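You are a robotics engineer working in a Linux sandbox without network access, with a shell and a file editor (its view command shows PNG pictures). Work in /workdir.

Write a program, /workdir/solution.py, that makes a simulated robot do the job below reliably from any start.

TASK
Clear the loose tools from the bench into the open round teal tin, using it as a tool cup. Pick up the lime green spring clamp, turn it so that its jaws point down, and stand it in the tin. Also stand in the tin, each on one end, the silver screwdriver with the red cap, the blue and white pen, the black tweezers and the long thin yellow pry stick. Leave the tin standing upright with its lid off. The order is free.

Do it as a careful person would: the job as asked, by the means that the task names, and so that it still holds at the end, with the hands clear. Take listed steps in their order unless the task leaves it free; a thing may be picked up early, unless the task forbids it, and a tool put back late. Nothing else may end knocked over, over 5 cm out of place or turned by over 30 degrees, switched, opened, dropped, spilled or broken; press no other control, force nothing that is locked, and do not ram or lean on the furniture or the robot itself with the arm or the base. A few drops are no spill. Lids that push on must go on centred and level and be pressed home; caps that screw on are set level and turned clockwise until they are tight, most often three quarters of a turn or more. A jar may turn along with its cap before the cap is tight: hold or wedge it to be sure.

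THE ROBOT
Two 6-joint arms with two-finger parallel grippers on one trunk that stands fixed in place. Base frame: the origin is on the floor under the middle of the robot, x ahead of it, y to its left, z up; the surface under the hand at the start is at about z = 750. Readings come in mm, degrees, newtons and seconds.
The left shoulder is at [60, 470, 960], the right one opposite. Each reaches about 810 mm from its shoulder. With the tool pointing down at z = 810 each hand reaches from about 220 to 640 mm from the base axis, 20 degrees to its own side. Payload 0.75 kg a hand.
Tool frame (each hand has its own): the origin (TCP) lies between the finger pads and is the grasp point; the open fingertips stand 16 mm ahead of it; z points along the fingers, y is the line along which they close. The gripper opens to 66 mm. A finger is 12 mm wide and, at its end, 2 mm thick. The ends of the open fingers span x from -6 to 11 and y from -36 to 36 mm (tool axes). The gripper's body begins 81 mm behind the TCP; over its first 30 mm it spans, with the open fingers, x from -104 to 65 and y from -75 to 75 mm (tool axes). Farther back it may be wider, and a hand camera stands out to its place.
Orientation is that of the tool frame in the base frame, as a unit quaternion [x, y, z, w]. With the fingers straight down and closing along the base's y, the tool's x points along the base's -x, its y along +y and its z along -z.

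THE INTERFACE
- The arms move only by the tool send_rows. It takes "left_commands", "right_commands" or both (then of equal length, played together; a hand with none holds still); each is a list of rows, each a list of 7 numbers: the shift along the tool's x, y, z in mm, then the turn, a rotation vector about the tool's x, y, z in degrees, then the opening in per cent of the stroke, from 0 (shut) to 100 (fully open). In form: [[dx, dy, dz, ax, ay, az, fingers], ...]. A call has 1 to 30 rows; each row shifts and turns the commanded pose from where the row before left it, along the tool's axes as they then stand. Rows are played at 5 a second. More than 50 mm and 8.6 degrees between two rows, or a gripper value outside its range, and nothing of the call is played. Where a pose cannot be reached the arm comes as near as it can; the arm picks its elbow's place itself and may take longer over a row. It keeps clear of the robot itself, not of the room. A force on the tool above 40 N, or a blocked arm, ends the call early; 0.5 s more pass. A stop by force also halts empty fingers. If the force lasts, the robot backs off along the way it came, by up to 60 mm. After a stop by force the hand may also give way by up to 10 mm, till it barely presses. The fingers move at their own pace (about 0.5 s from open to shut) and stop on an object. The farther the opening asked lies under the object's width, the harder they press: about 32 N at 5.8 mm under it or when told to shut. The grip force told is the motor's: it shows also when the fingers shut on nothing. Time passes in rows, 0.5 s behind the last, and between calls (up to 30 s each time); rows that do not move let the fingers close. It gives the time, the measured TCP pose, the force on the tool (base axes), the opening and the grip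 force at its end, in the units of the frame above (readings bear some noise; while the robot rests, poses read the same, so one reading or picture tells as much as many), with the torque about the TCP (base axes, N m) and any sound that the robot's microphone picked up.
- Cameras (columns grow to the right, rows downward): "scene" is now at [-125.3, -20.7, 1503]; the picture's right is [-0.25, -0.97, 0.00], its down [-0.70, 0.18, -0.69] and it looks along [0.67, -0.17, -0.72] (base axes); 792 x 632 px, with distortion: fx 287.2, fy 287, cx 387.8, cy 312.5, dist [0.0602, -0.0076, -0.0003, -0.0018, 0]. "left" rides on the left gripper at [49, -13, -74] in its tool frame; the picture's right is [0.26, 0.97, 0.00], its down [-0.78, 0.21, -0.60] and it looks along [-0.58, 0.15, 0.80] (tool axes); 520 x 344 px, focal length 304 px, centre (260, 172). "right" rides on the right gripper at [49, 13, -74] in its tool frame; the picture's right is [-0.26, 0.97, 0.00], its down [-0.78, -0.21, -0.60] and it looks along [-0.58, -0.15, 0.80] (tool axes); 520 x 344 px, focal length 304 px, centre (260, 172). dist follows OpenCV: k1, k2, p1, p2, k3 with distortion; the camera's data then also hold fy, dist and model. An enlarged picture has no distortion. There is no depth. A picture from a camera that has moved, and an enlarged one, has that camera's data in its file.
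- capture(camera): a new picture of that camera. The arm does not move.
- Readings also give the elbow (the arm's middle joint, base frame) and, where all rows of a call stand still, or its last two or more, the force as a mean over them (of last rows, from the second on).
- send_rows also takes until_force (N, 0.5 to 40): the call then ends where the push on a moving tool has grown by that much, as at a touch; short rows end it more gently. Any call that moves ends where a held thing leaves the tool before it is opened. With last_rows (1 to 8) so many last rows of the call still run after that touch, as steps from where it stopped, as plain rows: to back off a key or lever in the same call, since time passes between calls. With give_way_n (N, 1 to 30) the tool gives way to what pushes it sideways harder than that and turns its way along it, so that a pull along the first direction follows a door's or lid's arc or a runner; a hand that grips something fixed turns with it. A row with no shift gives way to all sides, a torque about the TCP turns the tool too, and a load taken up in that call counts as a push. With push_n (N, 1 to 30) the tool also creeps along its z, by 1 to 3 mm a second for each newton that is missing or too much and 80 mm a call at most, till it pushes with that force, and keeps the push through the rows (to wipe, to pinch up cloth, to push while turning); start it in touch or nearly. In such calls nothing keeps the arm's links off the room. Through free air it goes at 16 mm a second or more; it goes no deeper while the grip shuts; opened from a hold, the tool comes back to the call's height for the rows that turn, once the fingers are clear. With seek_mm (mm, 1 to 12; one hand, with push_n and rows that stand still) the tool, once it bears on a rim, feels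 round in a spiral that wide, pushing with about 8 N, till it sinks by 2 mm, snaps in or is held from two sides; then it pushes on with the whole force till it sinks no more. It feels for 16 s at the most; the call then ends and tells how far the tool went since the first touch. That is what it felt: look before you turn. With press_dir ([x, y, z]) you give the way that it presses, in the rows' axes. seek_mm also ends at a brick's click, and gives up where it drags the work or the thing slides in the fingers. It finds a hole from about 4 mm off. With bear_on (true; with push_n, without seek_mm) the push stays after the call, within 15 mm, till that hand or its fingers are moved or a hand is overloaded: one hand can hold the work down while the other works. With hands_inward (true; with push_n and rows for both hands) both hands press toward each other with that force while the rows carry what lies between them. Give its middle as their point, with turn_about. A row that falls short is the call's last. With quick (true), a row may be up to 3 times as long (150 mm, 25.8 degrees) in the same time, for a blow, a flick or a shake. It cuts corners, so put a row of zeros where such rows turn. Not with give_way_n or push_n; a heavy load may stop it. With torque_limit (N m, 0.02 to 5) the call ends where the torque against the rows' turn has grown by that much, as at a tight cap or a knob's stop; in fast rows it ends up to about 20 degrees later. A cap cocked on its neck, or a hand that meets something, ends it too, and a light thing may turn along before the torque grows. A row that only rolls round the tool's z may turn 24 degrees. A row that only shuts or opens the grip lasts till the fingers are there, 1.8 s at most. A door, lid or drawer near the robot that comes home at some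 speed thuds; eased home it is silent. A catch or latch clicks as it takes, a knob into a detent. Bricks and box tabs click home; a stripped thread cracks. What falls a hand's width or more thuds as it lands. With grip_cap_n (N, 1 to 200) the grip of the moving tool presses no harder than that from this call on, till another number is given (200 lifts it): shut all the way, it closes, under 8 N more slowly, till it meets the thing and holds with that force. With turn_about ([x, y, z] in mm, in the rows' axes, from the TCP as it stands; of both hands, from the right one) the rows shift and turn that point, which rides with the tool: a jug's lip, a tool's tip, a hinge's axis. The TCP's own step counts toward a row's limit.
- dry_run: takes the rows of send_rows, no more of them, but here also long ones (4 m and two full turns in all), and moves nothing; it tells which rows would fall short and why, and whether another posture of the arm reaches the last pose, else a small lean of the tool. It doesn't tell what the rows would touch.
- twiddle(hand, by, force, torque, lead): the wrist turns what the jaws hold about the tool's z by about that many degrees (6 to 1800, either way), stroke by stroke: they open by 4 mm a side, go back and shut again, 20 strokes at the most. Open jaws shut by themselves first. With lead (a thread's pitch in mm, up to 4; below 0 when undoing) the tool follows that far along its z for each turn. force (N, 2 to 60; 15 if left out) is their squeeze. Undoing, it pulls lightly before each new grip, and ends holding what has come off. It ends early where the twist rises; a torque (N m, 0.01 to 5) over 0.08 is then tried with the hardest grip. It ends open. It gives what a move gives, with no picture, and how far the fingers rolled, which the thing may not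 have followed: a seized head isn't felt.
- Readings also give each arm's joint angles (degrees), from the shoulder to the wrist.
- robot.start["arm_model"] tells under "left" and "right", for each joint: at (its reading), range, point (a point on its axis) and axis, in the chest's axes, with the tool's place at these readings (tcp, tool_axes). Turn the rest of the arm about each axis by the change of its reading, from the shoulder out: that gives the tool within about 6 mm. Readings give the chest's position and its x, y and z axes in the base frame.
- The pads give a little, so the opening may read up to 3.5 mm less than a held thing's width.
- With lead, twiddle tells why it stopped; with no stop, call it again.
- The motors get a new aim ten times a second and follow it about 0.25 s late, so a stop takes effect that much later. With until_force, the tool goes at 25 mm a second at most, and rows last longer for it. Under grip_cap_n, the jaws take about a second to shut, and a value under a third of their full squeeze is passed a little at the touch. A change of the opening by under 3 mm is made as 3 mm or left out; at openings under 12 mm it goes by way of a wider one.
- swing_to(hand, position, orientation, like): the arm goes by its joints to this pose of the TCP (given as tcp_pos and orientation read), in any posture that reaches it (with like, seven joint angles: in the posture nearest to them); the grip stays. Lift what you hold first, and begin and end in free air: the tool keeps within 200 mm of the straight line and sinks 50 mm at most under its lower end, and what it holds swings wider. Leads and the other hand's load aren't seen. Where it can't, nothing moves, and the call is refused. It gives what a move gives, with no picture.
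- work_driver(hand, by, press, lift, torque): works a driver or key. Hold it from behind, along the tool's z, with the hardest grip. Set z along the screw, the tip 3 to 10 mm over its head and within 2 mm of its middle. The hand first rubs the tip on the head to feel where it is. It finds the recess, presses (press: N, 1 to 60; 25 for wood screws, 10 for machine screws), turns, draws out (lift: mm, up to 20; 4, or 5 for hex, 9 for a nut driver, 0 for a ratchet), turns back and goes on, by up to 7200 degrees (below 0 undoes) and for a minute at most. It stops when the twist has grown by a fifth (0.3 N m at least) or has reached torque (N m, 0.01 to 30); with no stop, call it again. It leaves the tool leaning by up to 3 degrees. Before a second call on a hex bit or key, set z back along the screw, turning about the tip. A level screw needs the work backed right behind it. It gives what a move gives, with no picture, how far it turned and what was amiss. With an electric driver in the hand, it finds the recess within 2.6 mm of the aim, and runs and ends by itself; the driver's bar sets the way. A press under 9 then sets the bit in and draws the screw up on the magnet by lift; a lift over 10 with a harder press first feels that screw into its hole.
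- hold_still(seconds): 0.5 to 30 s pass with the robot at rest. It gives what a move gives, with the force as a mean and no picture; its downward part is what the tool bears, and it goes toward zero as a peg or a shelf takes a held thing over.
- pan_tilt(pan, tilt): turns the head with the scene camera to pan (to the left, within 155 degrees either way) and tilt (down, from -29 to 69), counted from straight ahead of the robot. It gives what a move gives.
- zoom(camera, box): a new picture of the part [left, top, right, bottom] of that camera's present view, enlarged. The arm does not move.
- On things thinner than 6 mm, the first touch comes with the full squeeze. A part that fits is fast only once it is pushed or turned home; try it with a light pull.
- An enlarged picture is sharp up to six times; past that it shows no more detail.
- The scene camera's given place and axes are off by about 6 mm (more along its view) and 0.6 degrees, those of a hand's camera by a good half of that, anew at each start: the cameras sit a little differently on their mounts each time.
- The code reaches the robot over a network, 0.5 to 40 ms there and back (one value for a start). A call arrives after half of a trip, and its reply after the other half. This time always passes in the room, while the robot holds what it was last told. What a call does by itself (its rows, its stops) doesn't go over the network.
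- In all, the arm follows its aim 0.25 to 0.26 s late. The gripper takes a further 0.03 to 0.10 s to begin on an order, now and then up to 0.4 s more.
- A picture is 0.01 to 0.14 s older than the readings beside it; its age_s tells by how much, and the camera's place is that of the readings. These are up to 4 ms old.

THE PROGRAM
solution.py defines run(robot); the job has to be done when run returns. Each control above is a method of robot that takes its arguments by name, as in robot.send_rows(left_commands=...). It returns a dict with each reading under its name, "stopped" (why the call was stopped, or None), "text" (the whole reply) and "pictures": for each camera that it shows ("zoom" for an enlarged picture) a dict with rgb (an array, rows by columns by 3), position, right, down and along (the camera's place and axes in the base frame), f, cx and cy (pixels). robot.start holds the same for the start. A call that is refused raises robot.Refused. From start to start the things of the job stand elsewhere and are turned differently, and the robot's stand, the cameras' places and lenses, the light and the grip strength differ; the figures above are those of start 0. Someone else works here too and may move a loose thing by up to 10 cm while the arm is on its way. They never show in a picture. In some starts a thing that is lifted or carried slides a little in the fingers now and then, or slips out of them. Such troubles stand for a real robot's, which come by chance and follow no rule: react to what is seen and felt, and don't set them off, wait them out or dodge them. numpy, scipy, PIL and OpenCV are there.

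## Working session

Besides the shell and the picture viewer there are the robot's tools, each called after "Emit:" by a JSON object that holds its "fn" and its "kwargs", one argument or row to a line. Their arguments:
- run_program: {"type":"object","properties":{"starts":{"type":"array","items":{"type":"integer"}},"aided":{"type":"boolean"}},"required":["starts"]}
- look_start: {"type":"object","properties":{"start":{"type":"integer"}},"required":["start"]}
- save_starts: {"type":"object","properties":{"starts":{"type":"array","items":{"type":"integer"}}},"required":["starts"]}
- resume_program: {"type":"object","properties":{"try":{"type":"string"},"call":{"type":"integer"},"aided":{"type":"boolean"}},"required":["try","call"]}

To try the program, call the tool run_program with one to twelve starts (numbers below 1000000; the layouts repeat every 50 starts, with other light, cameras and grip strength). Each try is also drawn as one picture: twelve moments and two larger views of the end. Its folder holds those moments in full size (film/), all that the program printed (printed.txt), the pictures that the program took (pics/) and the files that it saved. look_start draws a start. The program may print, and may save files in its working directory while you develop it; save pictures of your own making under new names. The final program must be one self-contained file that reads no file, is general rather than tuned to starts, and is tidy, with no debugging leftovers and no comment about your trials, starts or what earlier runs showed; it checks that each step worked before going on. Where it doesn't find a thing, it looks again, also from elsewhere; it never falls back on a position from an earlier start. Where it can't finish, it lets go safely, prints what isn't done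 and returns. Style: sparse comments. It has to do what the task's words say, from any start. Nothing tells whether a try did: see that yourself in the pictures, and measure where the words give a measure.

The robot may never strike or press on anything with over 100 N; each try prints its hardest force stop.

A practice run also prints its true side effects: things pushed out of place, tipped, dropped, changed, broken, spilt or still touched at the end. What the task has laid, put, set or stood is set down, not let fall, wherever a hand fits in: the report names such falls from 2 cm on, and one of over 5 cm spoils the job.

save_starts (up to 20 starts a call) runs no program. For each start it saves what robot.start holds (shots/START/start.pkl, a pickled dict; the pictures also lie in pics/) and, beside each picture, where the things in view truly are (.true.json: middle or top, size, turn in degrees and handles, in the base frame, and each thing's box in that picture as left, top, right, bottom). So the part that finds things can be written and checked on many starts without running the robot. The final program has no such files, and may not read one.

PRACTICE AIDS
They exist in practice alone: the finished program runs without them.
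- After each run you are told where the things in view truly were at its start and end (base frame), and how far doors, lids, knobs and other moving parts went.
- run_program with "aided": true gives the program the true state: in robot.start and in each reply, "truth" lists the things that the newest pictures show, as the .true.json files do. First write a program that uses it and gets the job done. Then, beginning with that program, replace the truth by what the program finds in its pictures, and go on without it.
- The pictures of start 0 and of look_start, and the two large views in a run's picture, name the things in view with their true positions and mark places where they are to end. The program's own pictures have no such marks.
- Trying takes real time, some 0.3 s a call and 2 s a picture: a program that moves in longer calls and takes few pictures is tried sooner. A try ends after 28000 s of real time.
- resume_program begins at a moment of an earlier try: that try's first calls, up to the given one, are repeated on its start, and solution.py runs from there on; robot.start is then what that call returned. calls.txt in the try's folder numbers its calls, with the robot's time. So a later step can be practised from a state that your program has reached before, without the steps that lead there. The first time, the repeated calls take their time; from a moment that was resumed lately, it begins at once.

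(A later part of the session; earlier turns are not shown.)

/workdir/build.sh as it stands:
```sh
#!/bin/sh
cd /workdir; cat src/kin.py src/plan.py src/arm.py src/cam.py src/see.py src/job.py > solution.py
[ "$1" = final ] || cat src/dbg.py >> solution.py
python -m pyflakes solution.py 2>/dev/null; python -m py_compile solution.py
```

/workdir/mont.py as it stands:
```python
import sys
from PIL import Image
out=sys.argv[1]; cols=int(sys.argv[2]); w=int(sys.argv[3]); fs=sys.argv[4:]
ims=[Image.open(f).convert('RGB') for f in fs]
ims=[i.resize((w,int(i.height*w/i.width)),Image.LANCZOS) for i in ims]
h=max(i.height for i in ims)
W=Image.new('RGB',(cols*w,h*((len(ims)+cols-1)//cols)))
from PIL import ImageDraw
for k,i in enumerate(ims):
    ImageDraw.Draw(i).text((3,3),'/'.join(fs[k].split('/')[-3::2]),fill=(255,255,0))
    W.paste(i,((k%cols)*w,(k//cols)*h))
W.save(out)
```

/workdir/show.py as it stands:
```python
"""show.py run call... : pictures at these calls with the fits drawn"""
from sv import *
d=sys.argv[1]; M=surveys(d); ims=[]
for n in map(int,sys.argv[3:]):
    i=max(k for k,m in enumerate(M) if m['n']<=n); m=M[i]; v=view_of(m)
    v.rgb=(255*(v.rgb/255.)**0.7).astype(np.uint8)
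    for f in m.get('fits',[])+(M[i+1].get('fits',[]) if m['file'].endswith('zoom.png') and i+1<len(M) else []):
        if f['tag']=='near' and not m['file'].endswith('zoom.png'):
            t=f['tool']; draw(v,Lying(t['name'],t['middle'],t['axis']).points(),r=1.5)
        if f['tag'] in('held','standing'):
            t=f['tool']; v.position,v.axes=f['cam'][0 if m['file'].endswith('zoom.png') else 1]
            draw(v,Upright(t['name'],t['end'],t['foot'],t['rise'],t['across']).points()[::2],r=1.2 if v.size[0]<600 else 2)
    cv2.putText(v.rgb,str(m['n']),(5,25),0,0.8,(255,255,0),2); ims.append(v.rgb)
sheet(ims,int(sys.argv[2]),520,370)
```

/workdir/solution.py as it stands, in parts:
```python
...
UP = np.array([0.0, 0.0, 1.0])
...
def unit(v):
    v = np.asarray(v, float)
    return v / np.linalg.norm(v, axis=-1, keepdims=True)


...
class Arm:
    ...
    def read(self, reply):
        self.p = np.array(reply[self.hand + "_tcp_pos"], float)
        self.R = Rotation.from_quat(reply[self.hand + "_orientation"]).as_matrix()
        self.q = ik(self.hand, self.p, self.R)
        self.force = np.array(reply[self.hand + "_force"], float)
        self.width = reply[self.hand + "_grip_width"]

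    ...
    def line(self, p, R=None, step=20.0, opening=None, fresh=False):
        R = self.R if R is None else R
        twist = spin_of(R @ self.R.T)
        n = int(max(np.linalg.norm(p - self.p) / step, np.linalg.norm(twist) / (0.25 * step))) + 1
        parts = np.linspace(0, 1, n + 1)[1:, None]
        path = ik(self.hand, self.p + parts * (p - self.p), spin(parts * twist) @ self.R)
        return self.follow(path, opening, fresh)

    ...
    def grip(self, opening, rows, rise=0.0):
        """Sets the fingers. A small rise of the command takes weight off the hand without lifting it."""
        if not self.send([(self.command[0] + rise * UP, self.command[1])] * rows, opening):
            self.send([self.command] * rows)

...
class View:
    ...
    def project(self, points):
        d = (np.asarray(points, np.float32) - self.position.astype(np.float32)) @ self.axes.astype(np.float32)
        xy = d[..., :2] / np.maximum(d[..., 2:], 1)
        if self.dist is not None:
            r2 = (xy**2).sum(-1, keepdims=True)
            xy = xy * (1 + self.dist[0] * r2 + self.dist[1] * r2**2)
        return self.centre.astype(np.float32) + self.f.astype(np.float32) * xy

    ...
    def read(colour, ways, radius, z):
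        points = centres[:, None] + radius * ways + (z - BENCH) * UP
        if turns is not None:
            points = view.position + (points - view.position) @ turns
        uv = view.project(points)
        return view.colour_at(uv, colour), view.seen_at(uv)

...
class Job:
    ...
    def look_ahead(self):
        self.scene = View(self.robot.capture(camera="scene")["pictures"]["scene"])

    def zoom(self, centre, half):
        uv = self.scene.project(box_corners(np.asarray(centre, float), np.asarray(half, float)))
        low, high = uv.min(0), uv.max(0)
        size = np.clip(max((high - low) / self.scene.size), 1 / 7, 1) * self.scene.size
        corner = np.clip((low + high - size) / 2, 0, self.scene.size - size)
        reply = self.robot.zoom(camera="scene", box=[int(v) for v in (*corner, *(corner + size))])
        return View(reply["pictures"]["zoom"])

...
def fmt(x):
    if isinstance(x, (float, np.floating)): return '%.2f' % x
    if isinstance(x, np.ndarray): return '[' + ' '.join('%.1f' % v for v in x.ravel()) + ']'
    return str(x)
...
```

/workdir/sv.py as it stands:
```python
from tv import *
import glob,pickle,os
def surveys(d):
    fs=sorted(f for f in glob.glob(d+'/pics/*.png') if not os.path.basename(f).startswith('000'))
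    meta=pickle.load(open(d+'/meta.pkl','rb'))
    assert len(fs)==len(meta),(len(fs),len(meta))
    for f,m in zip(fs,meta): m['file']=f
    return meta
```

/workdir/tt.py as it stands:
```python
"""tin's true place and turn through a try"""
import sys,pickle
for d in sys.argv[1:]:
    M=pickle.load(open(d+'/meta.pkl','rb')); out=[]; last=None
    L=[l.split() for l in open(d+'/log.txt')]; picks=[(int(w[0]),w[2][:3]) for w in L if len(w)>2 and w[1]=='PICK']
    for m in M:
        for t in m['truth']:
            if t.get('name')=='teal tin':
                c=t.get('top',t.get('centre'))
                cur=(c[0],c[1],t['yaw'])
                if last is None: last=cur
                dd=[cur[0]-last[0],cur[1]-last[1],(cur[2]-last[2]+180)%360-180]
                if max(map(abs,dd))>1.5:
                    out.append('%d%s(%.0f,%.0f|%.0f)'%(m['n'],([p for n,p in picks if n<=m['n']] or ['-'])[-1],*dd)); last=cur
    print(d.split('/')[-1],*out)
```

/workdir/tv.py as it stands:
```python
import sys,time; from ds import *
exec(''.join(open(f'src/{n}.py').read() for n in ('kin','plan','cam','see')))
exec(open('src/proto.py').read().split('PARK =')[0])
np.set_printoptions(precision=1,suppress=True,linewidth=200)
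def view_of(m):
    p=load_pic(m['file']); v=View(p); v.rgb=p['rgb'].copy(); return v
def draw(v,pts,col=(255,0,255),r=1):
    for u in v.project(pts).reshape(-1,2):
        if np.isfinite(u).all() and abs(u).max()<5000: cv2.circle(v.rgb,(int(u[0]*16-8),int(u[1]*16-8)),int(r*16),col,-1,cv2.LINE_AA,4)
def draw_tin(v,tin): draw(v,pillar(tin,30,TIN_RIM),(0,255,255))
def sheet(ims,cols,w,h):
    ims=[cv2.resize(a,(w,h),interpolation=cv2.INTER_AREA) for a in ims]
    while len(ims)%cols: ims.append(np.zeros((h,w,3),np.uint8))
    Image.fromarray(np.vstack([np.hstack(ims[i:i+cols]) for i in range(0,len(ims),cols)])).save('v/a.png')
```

```bash
cd /workdir && python ev.py runs/025_* ; python tt.py runs/025_*; cat runs/025_start25/log.txt | cut -c1-220
```

```text
025_start14 relay claR <<18:it is not in the fingers>> relay claR <<40:STOP (right hand): the force on the tool passed its limit>> claL z6 tweL z2 <190:resync> stiL z1 scrL z1 relay penR penL z2 t=498
025_start20 relay claR <<23:STOP (right hand): the force on the tool passed its limit>> <<24:STOP (right hand): the force on the tool passed its limit>> <<26:STOP (right hand): the force on the tool passed its limit>> <<27:STOP (right hand): the force on the tool passed its limit>> <28:near 0.17> <<29:STOP (right hand): the force on the tool passed its limit>> <<30:STOP (right hand): the force on the tool passed its limit>> <<51:it is not in the fingers>> <51:tight right 5.49 5.49 136.68> <52:resync> relay claR <<72:STOP (right hand): the force on the tool passed its limit>> <<73:STOP (right hand): the force on the tool passed its limit>> <<81:STOP (right hand): the force on the tool passed its limit>> <<83:it is not in the fingers>> <83:tight right 5.49 5.49 136.68> <101:resync> relay claR <<105:STOP (right hand): the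 force on the tool passed its limit>> <<107:STOP (right hand): the force on the tool passed its limit>> <<108:STOP (right hand): the force on the tool passed its limit>> <109:near 0.20> <<110:STOP (right hand): the force on the tool passed its limit>> <<111:STOP (right hand): the force on the tool passed its limit>> <112:near 0.07> <<112:the hand is not over it>> <112:tight right -3.00 -3.00 136.68> relay tweL tweL z4 stiL <222:near 0.22> <<236:it is not in the fingers>> stiL <<253:it is not in the fingers>> relay stiL relay stiL stiL <311:near 0.17> <<311:it is not where it was>> relay scrL scrL z3 penR <433:twe 0.06> z-3 relay claR <<485:STOP (right hand): the force on the tool passed its limit>> <<487:STOP (right hand): the force on the tool passed its limit>> <<488:STOP (right hand): the force on the tool passed its limit>> <<496:it is not in the fingers>> <497:resync> relay claR <<503:STOP (right hand): the force on the tool passed its limit>> <<504:STOP (right hand): the force on the tool passed its limit>> <<515:STOP (right hand): the force on the tool passed its limit>> <<519:it is not in the fingers>> relay claR <<526:STOP (right hand): the force on the tool passed its limit>> <<527:STOP (right hand): the force on the tool passed its limit>> <<554:STOP (right hand): the force on the tool passed its limit>> <<556:it is not in the fingers>> <556:tight right -3.00 -3.00 136.68> stiL <562:near 0.16> <<562:it is not where it was>> stiL <568:near 0.17> <<568:it is not where it was>> stiL <574:near 0.17> <<574:it is not where it was>> t=767
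025_start21 relay claL <6:tight left 98.47 5.49 5.49> claL z6 relay scrR tweL z7 stiL z6 scrR z1 penR z-1 t=468
025_start22 relay claR claR z8 tweL <139:notin 105> z-1 stiL z8 relay scrL scrL z5 penR <362:near 0.21> <365:near 0.22> <385:sti 0.06> <418:notin 14> z3 t=518
025_start23 relay claR claR z8 tweL z-1 stiL z4 scrL z2 penR z-3 t=417
025_start24 relay claR claL z6 tweL z3 stiL z4 relay scrL scrL z4 relay penR penL z4 <445:scr 0.07> t=537
025_start25 claR z9 tweL <<87:it is not in the fingers>> relay tweL relay tweL tweL z-2 stiL z3 scrL z4 <373:scr -0.06> penR <401:scr -0.05> z2 t=512
025_start64 relay claR <<21:it is not in the fingers>> relay claR <<38:it is not in the fingers>> relay claR <<54:it is not in the fingers>> tweL z-2 stiL z2 scrL z4 relay penR penL z0 <<348:no hand can get at it>> <<351:no hand can get at it>> <<354:no hand can get at it>> t=403
025_start14
025_start20 132twe(-4,1|0) 135twe(-15,0|2) 138twe(-2,1|1) 214twe(3,1|-5)
025_start21
025_start22 97cla(-6,5|8) 420pen(0,5|0)
025_start23 366pen(2,2|0)
025_start24 103cla(-2,0|-1)
025_start25
025_start64
  6 SURVEY t=8 tin 0.91, tin 0.63, lid 0.36, lid 0.97, cla 0.79, twe 0.82, sti -0.00, scr 0.31, pen 0.82, cla -1.00, twe 0.82, sti 0.80, scr 0.74, pen 0.11 tin [470.1 13.9 750.0] cla[494.1 -79.1 88.9] twe[550.1 110.0 -17
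  6 PICK clamp right [1.0 70.0 22.3 0.0 0.0 0.5]
  8   near 0.58 [4.7 3.3] -2.13
 11   near 0.57 [1.3 -1.4] -0.06
 21   felt True [3.5 -1.5 -14.0] astray [3.0 0.8] force [12.6 5.7 9.0]
 23 TEXT left_mean force: [4.58, -0.35, -0.71]
 23 TEXT right_mean force: [7.03, 4.17, 9.18]
 24 TEXT heard: thud
 25   lifted 13.30 grip z 1.47
 30   align 0.92 tin 0.89 [470.5 14.7] [-2.6 0.6 0.3] [-2.1 8.0 1.7]
 30   way [0.3 3.0] lean 0@0 az 84
 33   held 0.50 [-12.2 0.5 0.5] 2.2 deg tin 0.86
 33   way [0.3 3.0] lean 0@0 az 84
 37   held 0.52 [0.1 0.9 0.3] 0.8 deg tin 0.87
 59   felt False [0.4 0.6 -71.7] astray [-0.9 -1.0] force [-16.6 -12.9 5.5]
 59   DOWN [-0.5 2.0 8.8]
 65   align 0.80 tin 0.76 [470.1 15.3] [-1.0 1.4 0.7] [0.4 -1.4 4.4]
 65     in clamp 0.92 [1.7 -3.4 6.1] lean 18@93
 70 SURVEY t=77 tin 0.75, tin 0.45, lid 0.38, lid 0.97, twe 0.82, sti -1.00, scr 0.31, pen 0.82, twe 0.82, sti 0.80, scr 0.74, pen 0.11 tin [470.4 14.8 750.0] twe[550.3 110.0 -175.6] scr[383.1 112.0 38.3] pen[434.9 -130.
 70 PICK tweezers left [-1.0 86.0 12.0 -12.0 -12.0 3.2]
 72   near 0.40 [7.0 1.4] -3.09
 75   near 0.47 [-1.7 -0.1] -0.54
 83   felt True [-1.4 1.0 -15.6] astray [-0.5 0.3] force [-21.9 15.3 9.6]
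 87 SETBACK it is not in the fingers
 91 SURVEY t=106 tin 0.75, tin 0.45, lid 0.36, lid 0.98, twe 0.48, sti -1.00, scr 0.31, pen 0.82, twe 0.83, sti 0.80, scr 0.75, pen 0.11 tin [470.4 14.8 750.0] twe[549.4 129.8 175.3] scr[383.2 112.1 38.3] pen[434.8 -130.
 91 RELAY to [560.0 155.0] 120.00
 91 PICK tweezers left [-1.0 56.0 12.0 -6.0 0.0 1.5]
 93   near 0.61 [3.4 3.6] -4.32
 96   near 0.66 [3.7 -1.0] -0.68
 99   near 0.69 [0.1 0.3] 0.26
111   felt True [-1.9 0.7 -15.3] astray [-0.3 -0.2] force [0.6 0.7 10.0]
115   lifted 4.00 grip z -0.77
115   lay [561.4 161.7 766.4]
121   felt True [3.6 -2.1 -3.5] astray [-0.7 0.5] force [-21.6 12.6 7.0]
128 SURVEY t=156 tin 0.75, tin 0.45, lid 0.37, lid 0.97, twe 0.48, sti -1.00, scr 0.31, pen 0.82, twe 0.85, sti 0.80, scr 0.74, pen 0.12 tin [470.4 14.8 750.0] twe[555.1 158.5 124.7] scr[383.0 112.0 38.3] pen[434.8 -130.
128 RELAY to [560.0 155.0] 105.00
128 PICK tweezers left [-1.0 78.4 12.0 0.0 0.0 1.0]
130   near 0.50 [5.4 3.8] -4.87
133   near 0.56 [-0.2 -2.3] -0.60
144   felt True [-1.7 -0.1 -19.2] astray [-0.3 0.3] force [-23.7 13.5 12.5]
148   lifted 3.60 grip z -0.68
148   lay [555.9 183.1 766.4]
158   felt True [2.2 -0.9 -11.6] astray [1.7 -0.5] force [16.7 -6.9 9.3]
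165 SURVEY t=196 tin 0.75, tin 0.45, lid 0.37, lid 0.97, twe 0.48, sti -1.00, scr 0.31, pen 0.82, twe 0.85, sti 0.80, scr 0.74, pen 0.11 tin [470.5 14.8 750.0] twe[559.0 154.8 110.3] scr[383.1 112.0 38.4] pen[434.9 -130.
165 PICK tweezers left [-1.0 86.0 19.0 0.0 0.0 0.9]
167   near 0.50 [4.0 5.0] -4.97
170   near 0.49 [-1.4 -1.0] -0.87
181   felt True [-4.4 -0.7 -19.5] astray [-1.5 0.5] force [-24.7 11.0 12.4]
185   lifted 3.60 grip z -1.57
190   align 0.80 tin 0.76 [470.2 15.3] [-0.6 -2.0 0.7] [-0.7 -2.7 1.4]
190     in clamp 0.98 [2.5 -2.4 5.8] lean 18@96
190   way [-17.5 -5.0] lean 5@-30 az -77
193   held 0.61 [1.1 -0.1 -1.8] 4.8 deg tin 0.76
193   way [-15.0 -10.0] lean 10@-30 az -78
197   held 0.54 [-1.2 -2.1 -0.9] 1.2 deg tin 0.73
227   felt True [-10.7 6.2 -77.6] astray [1.2 -2.0] force [-0.2 -0.6 8.8]
227   DOWN [-14.1 -11.9 -1.8]
233   align 0.77 tin 0.74 [470.2 15.2] [-1.9 -3.4 2.9] [0.3 1.0 6.3]
233     in clamp 0.96 [3.5 -2.3 5.4] lean 20@98
233     in tweezers 0.20 [-13.0 -1.9 -0.1] lean 32@-0
238 SURVEY t=275 tin 0.74, tin 0.40, lid 0.37, lid 0.98, sti -1.00, scr 0.31, pen 0.82, sti 0.80, scr 0.75, pen 0.11 tin [470.1 14.4 750.0] scr[383.1 112.0 38.3] pen[434.9 -130.4 -77.1] sti[475.3 214.7 111.9]
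238 PICK stick left [-1.0 104.0 12.0 0.0 0.0 0.8]
240   near 0.38 [5.0 0.4] -4.01
243   near 0.42 [-1.4 0.7] -0.23
255   felt True [-3.1 2.0 -17.8] astray [-1.2 1.0] force [-19.5 9.3 14.7]
259   lifted 3.50 grip z -0.88
264   align 0.76 tin 0.75 [470.0 15.2] [-1.7 -3.6 2.7] [-0.4 -1.3 5.3]
264     in clamp 0.95 [1.9 -2.4 7.1] lean 18@99
264     in tweezers 0.24 [-10.4 -0.5 -3.0] lean 29@-2
264   way [-10.0 -15.0] lean 10@0 az -70
267   held 0.65 [0.5 -4.8 6.1] 4.2 deg tin 0.74
267   way [-10.0 -15.0] lean 10@0 az -71
271   held 0.62 [1.6 -0.2 -0.0] 0.4 deg tin 0.72
299   felt True [-11.5 -1.5 -73.9] astray [1.4 -2.1] force [-3.6 4.6 11.2]
299   DOWN [-8.1 -17.1 2.8]
305   align 0.72 tin 0.70 [470.0 15.0] [-1.1 -1.4 0.3] [-0.2 -0.6 5.2]
305     in clamp 0.94 [4.2 1.2 4.4] lean 14@101
305     in tweezers 0.32 [-18.0 1.9 -0.0] lean 31@-10
305     in stick 0.42 [-23.3 -8.7 3.6] lean 39@-3
310 SURVEY t=356 tin 0.71, tin 0.39, lid 0.37, lid 0.98, scr 0.31, pen 0.82, scr 0.74, pen 0.11 tin [470.0 14.1 750.0] scr[383.0 112.0 38.3] pen[434.9 -130.4 -77.1]
310 PICK screwdriver left [1.0 121.0 12.0 0.0 12.0 0.8]
312   near 0.38 [7.3 -1.7] -5.00
315   near 0.38 [-2.3 -1.8] -0.43
318   near 0.35 [0.1 0.1] 0.45
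325   felt True [-0.7 1.6 -13.4] astray [-0.1 2.5] force [-11.2 19.4 9.5]
329   lifted 9.80 grip z 1.92
333   align 0.72 tin 0.71 [470.0 15.0] [-0.9 -1.4 0.2] [-0.3 -1.1 3.9]
333     in clamp 0.96 [5.6 2.1 3.2] lean 16@102
333     in tweezers 0.33 [-20.7 1.6 1.8] lean 35@-9
333     in stick 0.46 [-23.5 -8.5 2.8] lean 38@-3
333   way [-5.0 -17.5] lean 5@15 az -69
336   held 0.46 [3.9 0.3 6.3] 2.9 deg tin 0.70
336   way [-5.0 -17.5] lean 5@15 az -69
340   held 0.44 [0.4 -0.3 0.3] 0.7 deg tin 0.69
367   felt True [-4.4 -0.9 -74.3] astray [0.0 -0.3] force [-7.0 6.1 9.2]
367   DOWN [-4.6 -17.7 3.8]
373   align 0.68 tin 0.65 [470.5 13.4] [1.1 -0.2 -1.6] [-3.0 -10.2 0.1]
373     in clamp 0.92 [13.1 1.3 15.6] lean 23@-163
373     in tweezers 0.33 [-23.8 3.0 2.9] lean 36@-22
373     in stick 0.36 [-25.0 -9.1 5.9] lean 40@-13
373     in screwdriver -0.06 [-1.7 -17.2 -0.5] lean 8@-134
378 SURVEY t=432 tin 0.79, tin 0.54, lid 0.37, lid 0.98, scr 0.55, pen 0.82, scr 0.59, pen 0.11 tin [470.1 13.4 750.0] pen[434.9 -130.4 -77.1]
378 PICK pen right [-1.0 114.0 19.0 0.0 0.0 0.8]
380   near 0.42 [3.2 4.3] 0.63
383   near 0.42 [0.9 -1.9] 0.41
393   felt True [0.7 -2.7 -13.4] astray [0.7 0.4] force [9.3 4.5 10.6]
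397   lifted 7.40 grip z 2.23
401   align 0.72 tin 0.76 [469.9 13.9] [-1.5 3.3 2.9] [0.3 -1.3 4.7]
401     in clamp 0.88 [24.3 3.5 7.1] lean 31@-174
401     in tweezers 0.19 [-20.6 2.7 8.0] lean 37@-22
401     in stick 0.10 [-22.8 -9.5 0.3] lean 34@-14
401     in screwdriver -0.05 [-3.0 -18.9 0.0] lean 26@116
401   way [-7.5 12.5] lean 10@30 az 79
404   held 0.36 [-6.0 -4.4 -3.1] 3.1 deg tin 0.75
404   way [-5.0 10.0] lean 10@60 az 77
408   held 0.54 [-3.4 0.3 0.2] 0.8 deg tin 0.72
438   felt True [-5.8 -10.4 -77.4] astray [1.5 2.0] force [12.7 10.8 6.9]
438   DOWN [-3.3 12.2 1.5]
444   align 0.68 tin 0.66 [469.8 14.7] [-0.7 1.9 1.3] [0.7 -2.7 5.7]
444     in clamp 0.83 [24.0 0.8 8.3] lean 31@-176
444     in tweezers 0.16 [-18.7 2.6 10.4] lean 36@-24
444     in stick 0.08 [-21.6 -10.6 0.1] lean 32@-14
444     in screwdriver 0.08 [0.6 6.4 0.9] lean 14@84
444     in pen 0.30 [-5.7 5.8 0.9] lean 15@65
449 SURVEY t=512 tin 0.68, tin 0.43, lid 0.37, lid 0.98 tin [469.8 13.5 750.0]
449 END t=512
```

```bash
cd /workdir && sed -n '/^36[0-9]/p;/^37[0-3]/p' runs/025_start25/trace.txt | cut -c1-200; ls runs/025_start25 runs/025_start25/film; grep -n -E '^(36[5-9]|37[0-3])' runs/025_start25/calls.txt | cut -c1-200; python show.py runs/025_start25 3 339 340 371 372 373 377
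```

```text
360 l feel<lower_in  p [465.1 8.6 893.7] cmd-p [0.4 -0.9 -5.0] F [-1.3 0.3 4.5] w 9.8/0 g 33 q [  40   38   99  134   42 -148]
361 l feel<lower_in  p [465.4 8.8 890.0] cmd-p [-1.0 -1.0 -4.2] F [-1.7 1.6 6.3] w 9.8/0 g 33 q [  40   39   99  135   42 -149]
362 l feel<lower_in  p [464.7 9.0 889.0] cmd-p [-1.6 -1.4 -6.2] F [3.6 -2.2 4.8] w 9.8/0 g 33 q [  40   39   99  136   43 -149]
363 l feel<lower_in  p [463.3 8.3 886.4] cmd-p [-1.5 -0.8 -6.6] F [3.4 -1.2 5.1] w 9.8/0 g 33 q [  40   39   99  136   43 -150]
364 l feel<lower_in  p [462.4 8.3 882.3] cmd-p [-1.3 -0.6 -5.5] F [1.5 -1.0 5.2] w 9.8/0 g 33 q [  40   40   99  136   43 -150]
365 l feel<lower_in  p [462.5 8.3 879.7] cmd-p [-1.8 -0.4 -5.9] F [2.8 -1.0 5.4] w 9.8/0 g 33 q [  40   40   99  136   44 -151]
366 l feel<lower_in  p [461.2 9.1 876.9] cmd-p [-1.1 -1.1 -6.1] F [3.6 -3.6 5.5] w 9.8/0 g 34 q [  40   40  100  137   44 -151]
367 l feel<lower_in  p [461.4 9.1 876.7] cmd-p [-1.4 -1.3 -8.9] F [-7.0 6.1 9.2] w 9.8/0 g 33 q [  40   40  100  137   45 -152]
368 l grip<stand     p [461.4 9.2 876.5] cmd-p [-1.4 -1.4 1.3] F [-1.1 1.5 0.3] w 9.8/0 g 33 q [  40   40  100  137   44 -151]
369 l grip<stand     p [461.0 9.3 875.2] cmd-p [-1.0 -1.5 2.6] F [3.9 -2.8 -0.8] w 27.7/28 g 0 q [  40   40  100  137   44 -151]
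370 l line<stand     p [448.8 37.4 901.8] cmd-p [1.7 0.0 18.5] F [12.1 -10.0 -9.5] w 27.7/28 g 0 q [  38   33  107  134   45 -149]
371 l line<stand     p [432.4 79.0 940.8] cmd-p [0.9 0.5 14.1] F [10.6 -8.9 -7.8] w 27.7/28 g 0 q [  35   23  116  129   46 -146]
runs/025_start25:
bench.pkl
calls.txt
film
film.png
log.txt
meta.pkl
pics
printed.txt
solution.py
trace.txt

runs/025_start25/film:
00_0s.png
01_21s.png
02_58s.png
03_86s.png
04_122s.png
05_156s.png
06_197s.png
07_244s.png
08_322s.png
09_396s.png
10_512s.png
11_512s.png
365:365 412.9 s send_rows
366:366 413.6 s send_rows
367:367 414.4 s send_rows
368:368 415.3 s send_rows
369:369 416.8 s send_rows
370:370 418.5 s send_rows
371:371 419.6 s send_rows
372:372 419.6 s zoom
373:373 419.9 s capture
```

View /workdir/v/a.png

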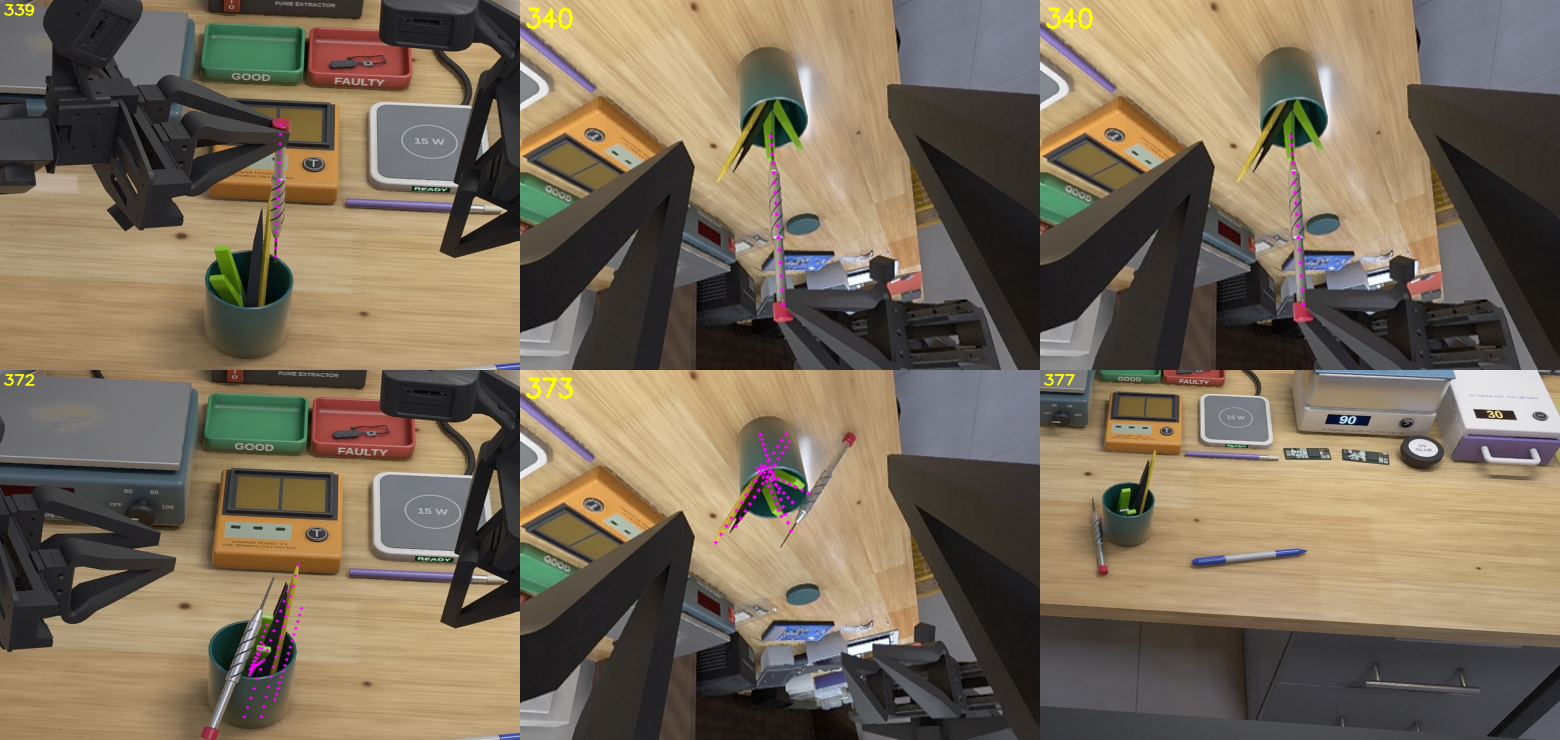

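```bash
cd /workdir && cat src/exp.py; cat sv.py | head -50; cat runs/025_start25/printed.txt
```

```text
def experiment(self):
    from PIL import Image
    arm = self.arms['left']
    arm.command = (arm.p + [-4.6, -1.3, -2.8], arm.R); arm.opening = 0
    self.look_ahead()
    k = [0]
    def shot(tag):
        uv = self.scene.project(np.array([[617, 100, 840.]]))[0]; a = self.robot.zoom(camera='scene', box=[int(uv[0]-45), int(uv[1]-36), int(uv[0]+45), int(uv[1]+36)])['pictures']['zoom']['rgb']; b = self.robot.capture(camera='right')['pictures']['right']['rgb']
        Image.fromarray(a).save('s%02d_a.png' % k[0]); Image.fromarray(b).save('s%02d_b.png' % k[0]); k[0] += 1
        print(tag, fmt(arm.p), [(t['centre'], t['yaw'], t['tilt'], t['foot_top_z']) for t in TRUTH if t.get('name') == 'red capped screwdriver'])
    shot('held')
    arm.grip(23, 4); shot('open')
    p0 = arm.p
    for f in (0.33, 0.66, 1):
        arm.line(p0 + f * (-30 * arm.R[:, 2] + 25 * UP), step=8, fresh=True); shot('back')
    p0 = arm.p
    for f in (0.33, 0.66, 1):
        arm.line(p0 + f * (-45 * arm.R[:, 2] + 30 * UP)); shot('back2')
Job.run = experiment
Job.report = lambda self: None
from tv import *
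import glob,pickle,os
def surveys(d):
    fs=sorted(f for f in glob.glob(d+'/pics/*.png') if not os.path.basename(f).startswith('000'))
    meta=pickle.load(open(d+'/meta.pkl','rb'))
    assert len(fs)==len(meta),(len(fs),len(meta))
    for f,m in zip(fs,meta): m['file']=f
    return meta
tweezers: it is not in the fingers
```

```bash
cd /workdir && cat > src/exp.py <<'EOF'

def experiment(self):
    from PIL import Image
    arm = self.arms['left']
    arm.command = (arm.p + [-1.4, -1.3, -8.9], arm.R); arm.opening = 0
    self.look_ahead()
    k = [0]
    def shot(tag):
        uv = self.scene.project(np.array([[470, 14, 830.]]))[0]; a = self.robot.zoom(camera='scene', box=[int(uv[0]-45), int(uv[1]-36), int(uv[0]+45), int(uv[1]+36)])['pictures']['zoom']['rgb']; b = self.robot.capture(camera='right')['pictures']['right']['rgb']
        Image.fromarray(a).save('s%02d_a.png' % k[0]); Image.fromarray(b).save('s%02d_b.png' % k[0]); k[0] += 1
        print(tag, fmt(arm.p), [(t['centre'], t['yaw'], t['tilt'], t['foot_top_z']) for t in TRUTH if t.get('name') == 'red capped screwdriver'])
    shot('pressed')
    arm.grip(0, 2, rise=10); shot('held')
    arm.grip(arm.width + 18, 4); shot('open')
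    p0 = arm.p
    for f in (0.33, 0.66, 1):
        arm.line(p0 + f * (-30 * arm.R[:, 2] + 25 * UP), step=8, fresh=True); shot('back')
    p0 = arm.p
    for f in (0.5, 1):
        arm.line(p0 + f * (-45 * arm.R[:, 2] + 30 * UP)); shot('back2')
Job.run = experiment
Job.report = lambda self: None
EOF
./build.sh; cat src/exp.py >> solution.py
```

```text
(no output)
```

Emit:
{"fn": "resume_program", "kwargs": {
  "try": "025_start25",
  "call": 367,
  "aided": true
}}

```text
start 25: the program ran to its end; ended at 425 s after 24 calls; force stops 0; side effects: none; picture: runs/026_start25/film.png
truly, at the start (base frame, mm): lime spring clamp middle [505.0, -75.0, 755.0], turned -92.0 degrees; teal tin top [474.0, 18.0, 754.0], turned -14.0 degrees; red capped screwdriver middle [390.0, 119.0, 754.0], turned -142.0 degrees; blue pen middle [437.0, -126.0, 755.0], turned -77.0 degrees; black tweezers middle [553.0, 112.0, 754.0], turned -176.0 degrees; yellow pry stick middle [481.0, 220.0, 752.0], turned -69.0 degrees; teal tin middle [474.0, 18.0, 781.0], turned -14.0 degrees; clamp arm middle [489.0, -75.0, 755.0], turned to -0.0 degrees (shut 0.0, open 28.0); red capped screwdriver swivel middle [338.0, 79.0, 754.0], turned to 0.0 degrees (shut 0.0, open 360.0); teal tin lid middle [550.0, 330.0, 755.0], turned -90.0 degrees; black tweezers leg middle [553.0, 116.0, 754.0], turned to -0.0 degrees (shut 0.0, open 4.0); glue brush middle [620.0, -112.0, 754.0], turned -90.0 degrees; test button middle [645.0, -25.0, 773.0], slid to -0.0 (shut 0.0, open 2.0); heating plate switch middle [663.0, 260.0, 782.0], turned to -9.0 degrees (shut -9.0, open 9.0); logic board middle [635.0, -210.0, 751.0], turned -86.0 degrees; heat dial middle [653.0,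 114.0, 779.0], turned to 0.0 degrees (shut 0.0, open 180.0)
truly, at the end (base frame, mm): lime spring clamp middle [467.0, 29.0, 792.0], turned 97.0 degrees; teal tin top [474.0, 18.0, 754.0], turned -14.0 degrees; red capped screwdriver middle [457.0, 20.0, 804.0], turned 123.0 degrees; blue pen middle [437.0, -126.0, 755.0], turned -77.0 degrees; black tweezers middle [485.0, 17.0, 798.0], turned 3.0 degrees; yellow pry stick middle [490.0, 11.0, 804.0], turned -179.0 degrees; red capped screwdriver swivel middle [437.0, 51.0, 857.0], turned to -4.0 degrees (shut 0.0, open 360.0); black tweezers leg middle [481.0, 17.0, 800.0], turned to -0.0 degrees (shut 0.0, open 4.0); clamp arm middle [483.0, 28.0, 793.0], turned to -0.0 degrees (shut 0.0, open 28.0); teal tin middle [474.0, 18.0, 781.0], turned -14.0 degrees; glue brush middle [620.0, -112.0, 754.0], turned -90.0 degrees; heat dial middle [653.0, 114.0, 779.0], turned to 0.0 degrees (shut 0.0, open 180.0); test button middle [645.0, -25.0, 773.0], slid to -0.0 (shut 0.0, open 2.0); logic board middle [635.0, -210.0, 751.0], turned -86.0 degrees; speaker tester middle [675.0, 5.0, 763.0], turned -90.0 degrees; charging pad middle [695.0, -118.0, 755.0], turned -90.0 degrees
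truly, parts that move: clamp arm turns from 0 (shut) to 28 (open) degrees: -0 at the start, -0 to 28 on the way, -0 at the end; red capped screwdriver swivel turns from 0 (shut) to 360 (open) degrees: 0 at the start, -4 to 0.1 on the way, -4 at the end; black tweezers leg turns from 0 (shut) to 4 (open) degrees: -0 at the start, -0 to 3.9 on the way, -0 at the end; test button slides from 0 (shut) to 2 (open) mm: -0 at the start, -0 to -0 on the way, -0 at the end; heating plate switch turns from -9 (shut) to 9 (open) degrees: -9 at the start, -9 to -9 on the way, -9 at the end; heat dial turns from 0 (shut) to 180 (open) degrees: 0 at the start, 0 to 0 on the way, 0 at the end; curing button slides from 0 (shut) to 2 (open) mm: -0 at the start, -0 to -0 on the way, -0 at the end
pressed [461.3 9.0 876.6] [([472.0, 3.0, 814.0], 16.0, 89, [753.0, 874.0])]
held [461.3 9.0 876.4] [([472.0, 3.0, 814.0], 16.0, 89, [753.0, 874.0])]
open [461.1 9.2 874.9] [([475.0, 4.0, 813.0], 17.0, 88, [753.0, 873.0])]
back [456.3 19.3 880.0] [([477.0, 8.0, 822.0], 50.0, 93, [762.0, 882.0])]
back [452.4 29.0 890.4] [([476.0, 13.0, 833.0], 80.0, 99, [773.0, 893.0])]
back [450.2 37.3 904.5] [([457.0, 20.0, 804.0], 123.0, 122, [751.0, 856.0])]
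back2 [443.0 58.4 924.7] [([457.0, 20.0, 804.0], 123.0, 122, [751.0, 856.0])]
back2 [434.5 77.9 946.0] [([457.0, 20.0, 804.0], 123.0, 122, [751.0, 856.0])]
```

```bash
cd /workdir && python mont.py v/a.png 4 480 runs/026_start25/s0[1-5]_a.png runs/026_start25/s0[2-4]_b.png
```

```text
(no output)
```

View /workdir/v/a.png

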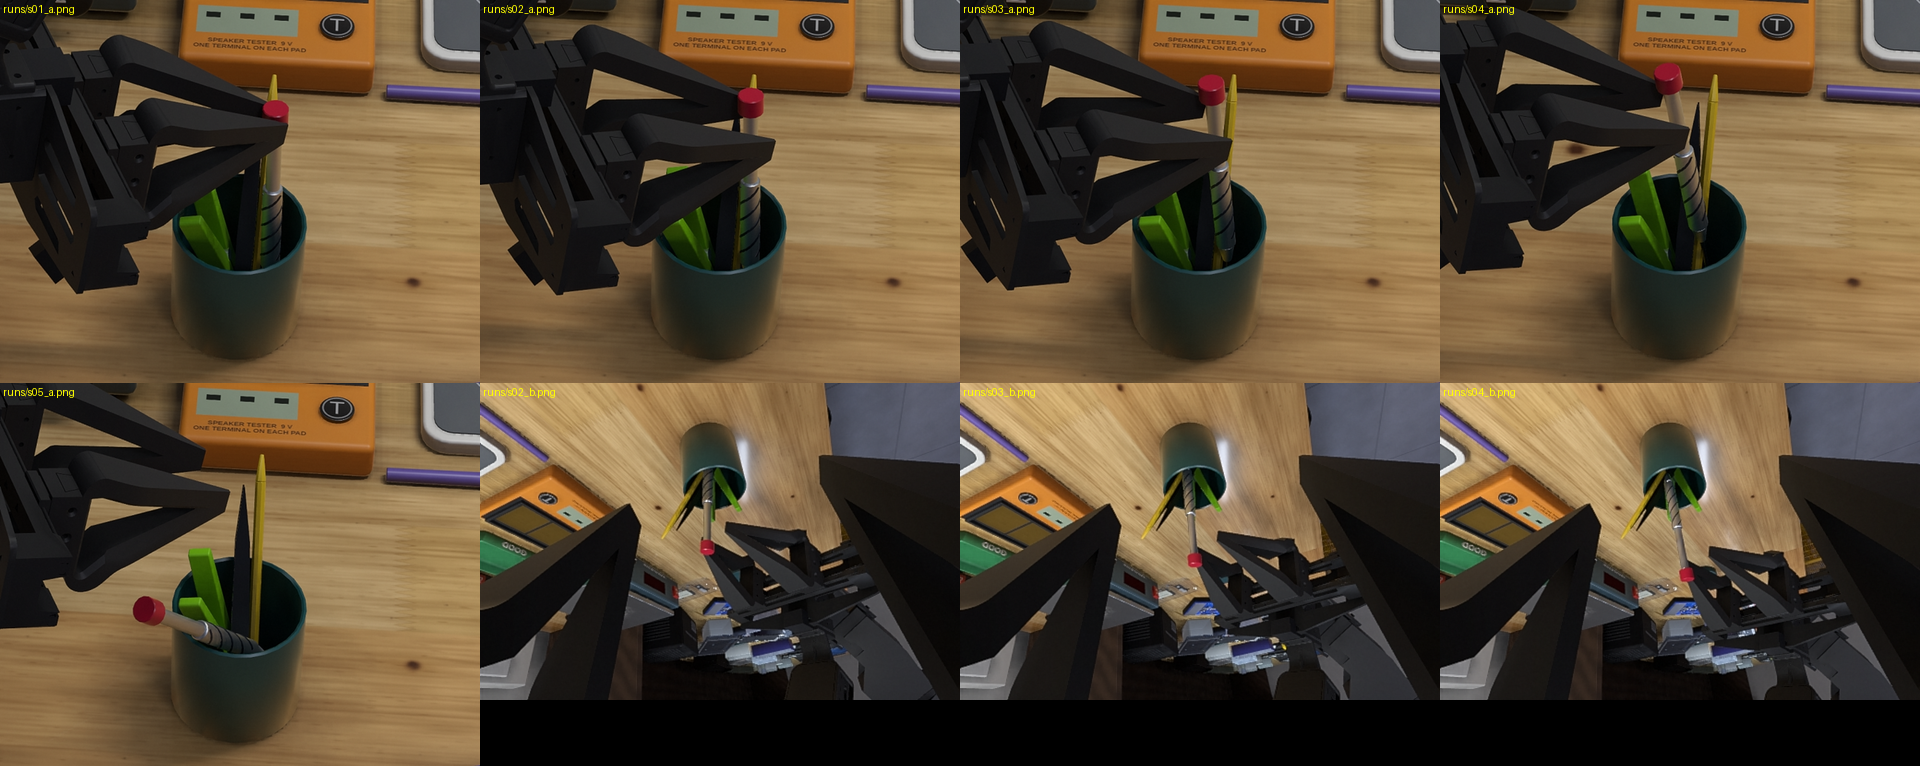

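```bash
cd /workdir && python - <<'EOF'
s=open('src/exp.py').read()
a=s.index("    shot('pressed')"); b=s.index("Job.run")
s=s[:a]+"""    arm.grip(0, 2, rise=10); shot('held')
    arm.grip(arm.width + 18, 4); shot('open')
    p0 = arm.p; back = -unit(arm.R[:, 2] * [1, 1, 0])
    for f in (0.25, 0.5, 0.75, 1):
        arm.line(p0 + f * (50 * back), step=8, fresh=f < 0.3); shot('back')
    p0 = arm.p
    for f in (0.5, 1):
        arm.line(p0 + f * (-45 * arm.R[:, 2] + 30 * UP)); shot('back2')
"""+s[b:]
open('src/exp.py','w').write(s)
EOF
./build.sh; cat src/exp.py >> solution.py
```

```text
(no output)
```

Emit:
{"fn": "resume_program", "kwargs": {
  "try": "025_start25",
  "call": 367,
  "aided": true
}}

```text
start 25: the program ran to its end; ended at 426 s after 25 calls; force stops 0; side effects: none; picture: runs/027_start25/film.png
truly, at the start (base frame, mm): lime spring clamp middle [505.0, -75.0, 755.0], turned -92.0 degrees; teal tin top [474.0, 18.0, 754.0], turned -14.0 degrees; red capped screwdriver middle [390.0, 119.0, 754.0], turned -142.0 degrees; blue pen middle [437.0, -126.0, 755.0], turned -77.0 degrees; black tweezers middle [553.0, 112.0, 754.0], turned -176.0 degrees; yellow pry stick middle [481.0, 220.0, 752.0], turned -69.0 degrees; teal tin middle [474.0, 18.0, 781.0], turned -14.0 degrees; clamp arm middle [489.0, -75.0, 755.0], turned to -0.0 degrees (shut 0.0, open 28.0); red capped screwdriver swivel middle [338.0, 79.0, 754.0], turned to 0.0 degrees (shut 0.0, open 360.0); teal tin lid middle [550.0, 330.0, 755.0], turned -90.0 degrees; black tweezers leg middle [553.0, 116.0, 754.0], turned to -0.0 degrees (shut 0.0, open 4.0); glue brush middle [620.0, -112.0, 754.0], turned -90.0 degrees; test button middle [645.0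, -25.0, 773.0], slid to -0.0 (shut 0.0, open 2.0); heating plate switch middle [663.0, 260.0, 782.0], turned to -9.0 degrees (shut -9.0, open 9.0); logic board middle [635.0, -210.0, 751.0], turned -86.0 degrees; heat dial middle [653.0, 114.0, 779.0], turned to 0.0 degrees (shut 0.0, open 180.0)
truly, at the end (base frame, mm): lime spring clamp middle [467.0, 30.0, 792.0], turned 111.0 degrees; teal tin top [474.0, 18.0, 754.0], turned -14.0 degrees; red capped screwdriver middle [489.0, 9.0, 804.0], turned 17.0 degrees; blue pen middle [437.0, -126.0, 755.0], turned -77.0 degrees; black tweezers middle [485.0, 22.0, 798.0], turned 11.0 degrees; yellow pry stick middle [489.0, 16.0, 804.0], turned -167.0 degrees; red capped screwdriver swivel middle [524.0, 20.0, 858.0], turned to 1.8 degrees (shut 0.0, open 360.0); black tweezers leg middle [481.0, 21.0, 800.0], turned to -0.0 degrees (shut 0.0, open 4.0); clamp arm middle [483.0, 30.0, 793.0], turned to -0.0 degrees (shut 0.0, open 28.0); teal tin middle [474.0, 18.0, 781.0], turned -14.0 degrees; heat dial middle [653.0, 114.0, 779.0], turned to 0.0 degrees (shut 0.0, open 180.0); glue brush middle [620.0, -112.0, 754.0], turned -90.0 degrees; test button middle [645.0, -25.0, 773.0], slid to -0.0 (shut 0.0, open 2.0); teal tin lid middle [550.0, 330.0, 755.0], turned -90.0 degrees; logic board middle [635.0, -210.0, 751.0], turned -86.0 degrees; speaker tester middle [675.0, 5.0, 763.0], turned -90.0 degrees
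truly, parts that move: clamp arm turns from 0 (shut) to 28 (open) degrees: -0 at the start, -0 to -0 on the way, -0 at the end; red capped screwdriver swivel turns from 0 (shut) to 360 (open) degrees: 0 at the start, -0.6 to 1.8 on the way, 1.8 at the end; black tweezers leg turns from 0 (shut) to 4 (open) degrees: -0 at the start, -0 to -0 on the way, -0 at the end; test button slides from 0 (shut) to 2 (open) mm: -0 at the start, -0 to -0 on the way, -0 at the end; heating plate switch turns from -9 (shut) to 9 (open) degrees: -9 at the start, -9 to -9 on the way, -9 at the end; heat dial turns from 0 (shut) to 180 (open) degrees: 0 at the start, 0 to 0 on the way, 0 at the end
held [461.3 9.1 876.4] [([472.0, 3.0, 814.0], 16.0, 89, [753.0, 874.0])]
open [461.0 9.3 875.3] [([475.0, 4.0, 813.0], 17.0, 89, [753.0, 874.0])]
back [455.9 22.5 870.0] [([489.0, 9.0, 804.0], 17.0, 90, [752.0, 856.0])]
back [448.2 31.9 875.3] [([489.0, 9.0, 804.0], 17.0, 90, [752.0, 856.0])]
back [447.9 44.8 875.7] [([489.0, 9.0, 804.0], 17.0, 90, [752.0, 856.0])]
back [441.8 56.0 874.8] [([489.0, 9.0, 804.0], 17.0, 90, [752.0, 856.0])]
back2 [432.2 75.7 893.2] [([489.0, 9.0, 804.0], 17.0, 90, [752.0, 856.0])]
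back2 [427.3 97.4 915.3] [([489.0, 9.0, 804.0], 17.0, 90, [752.0, 856.0])]
```

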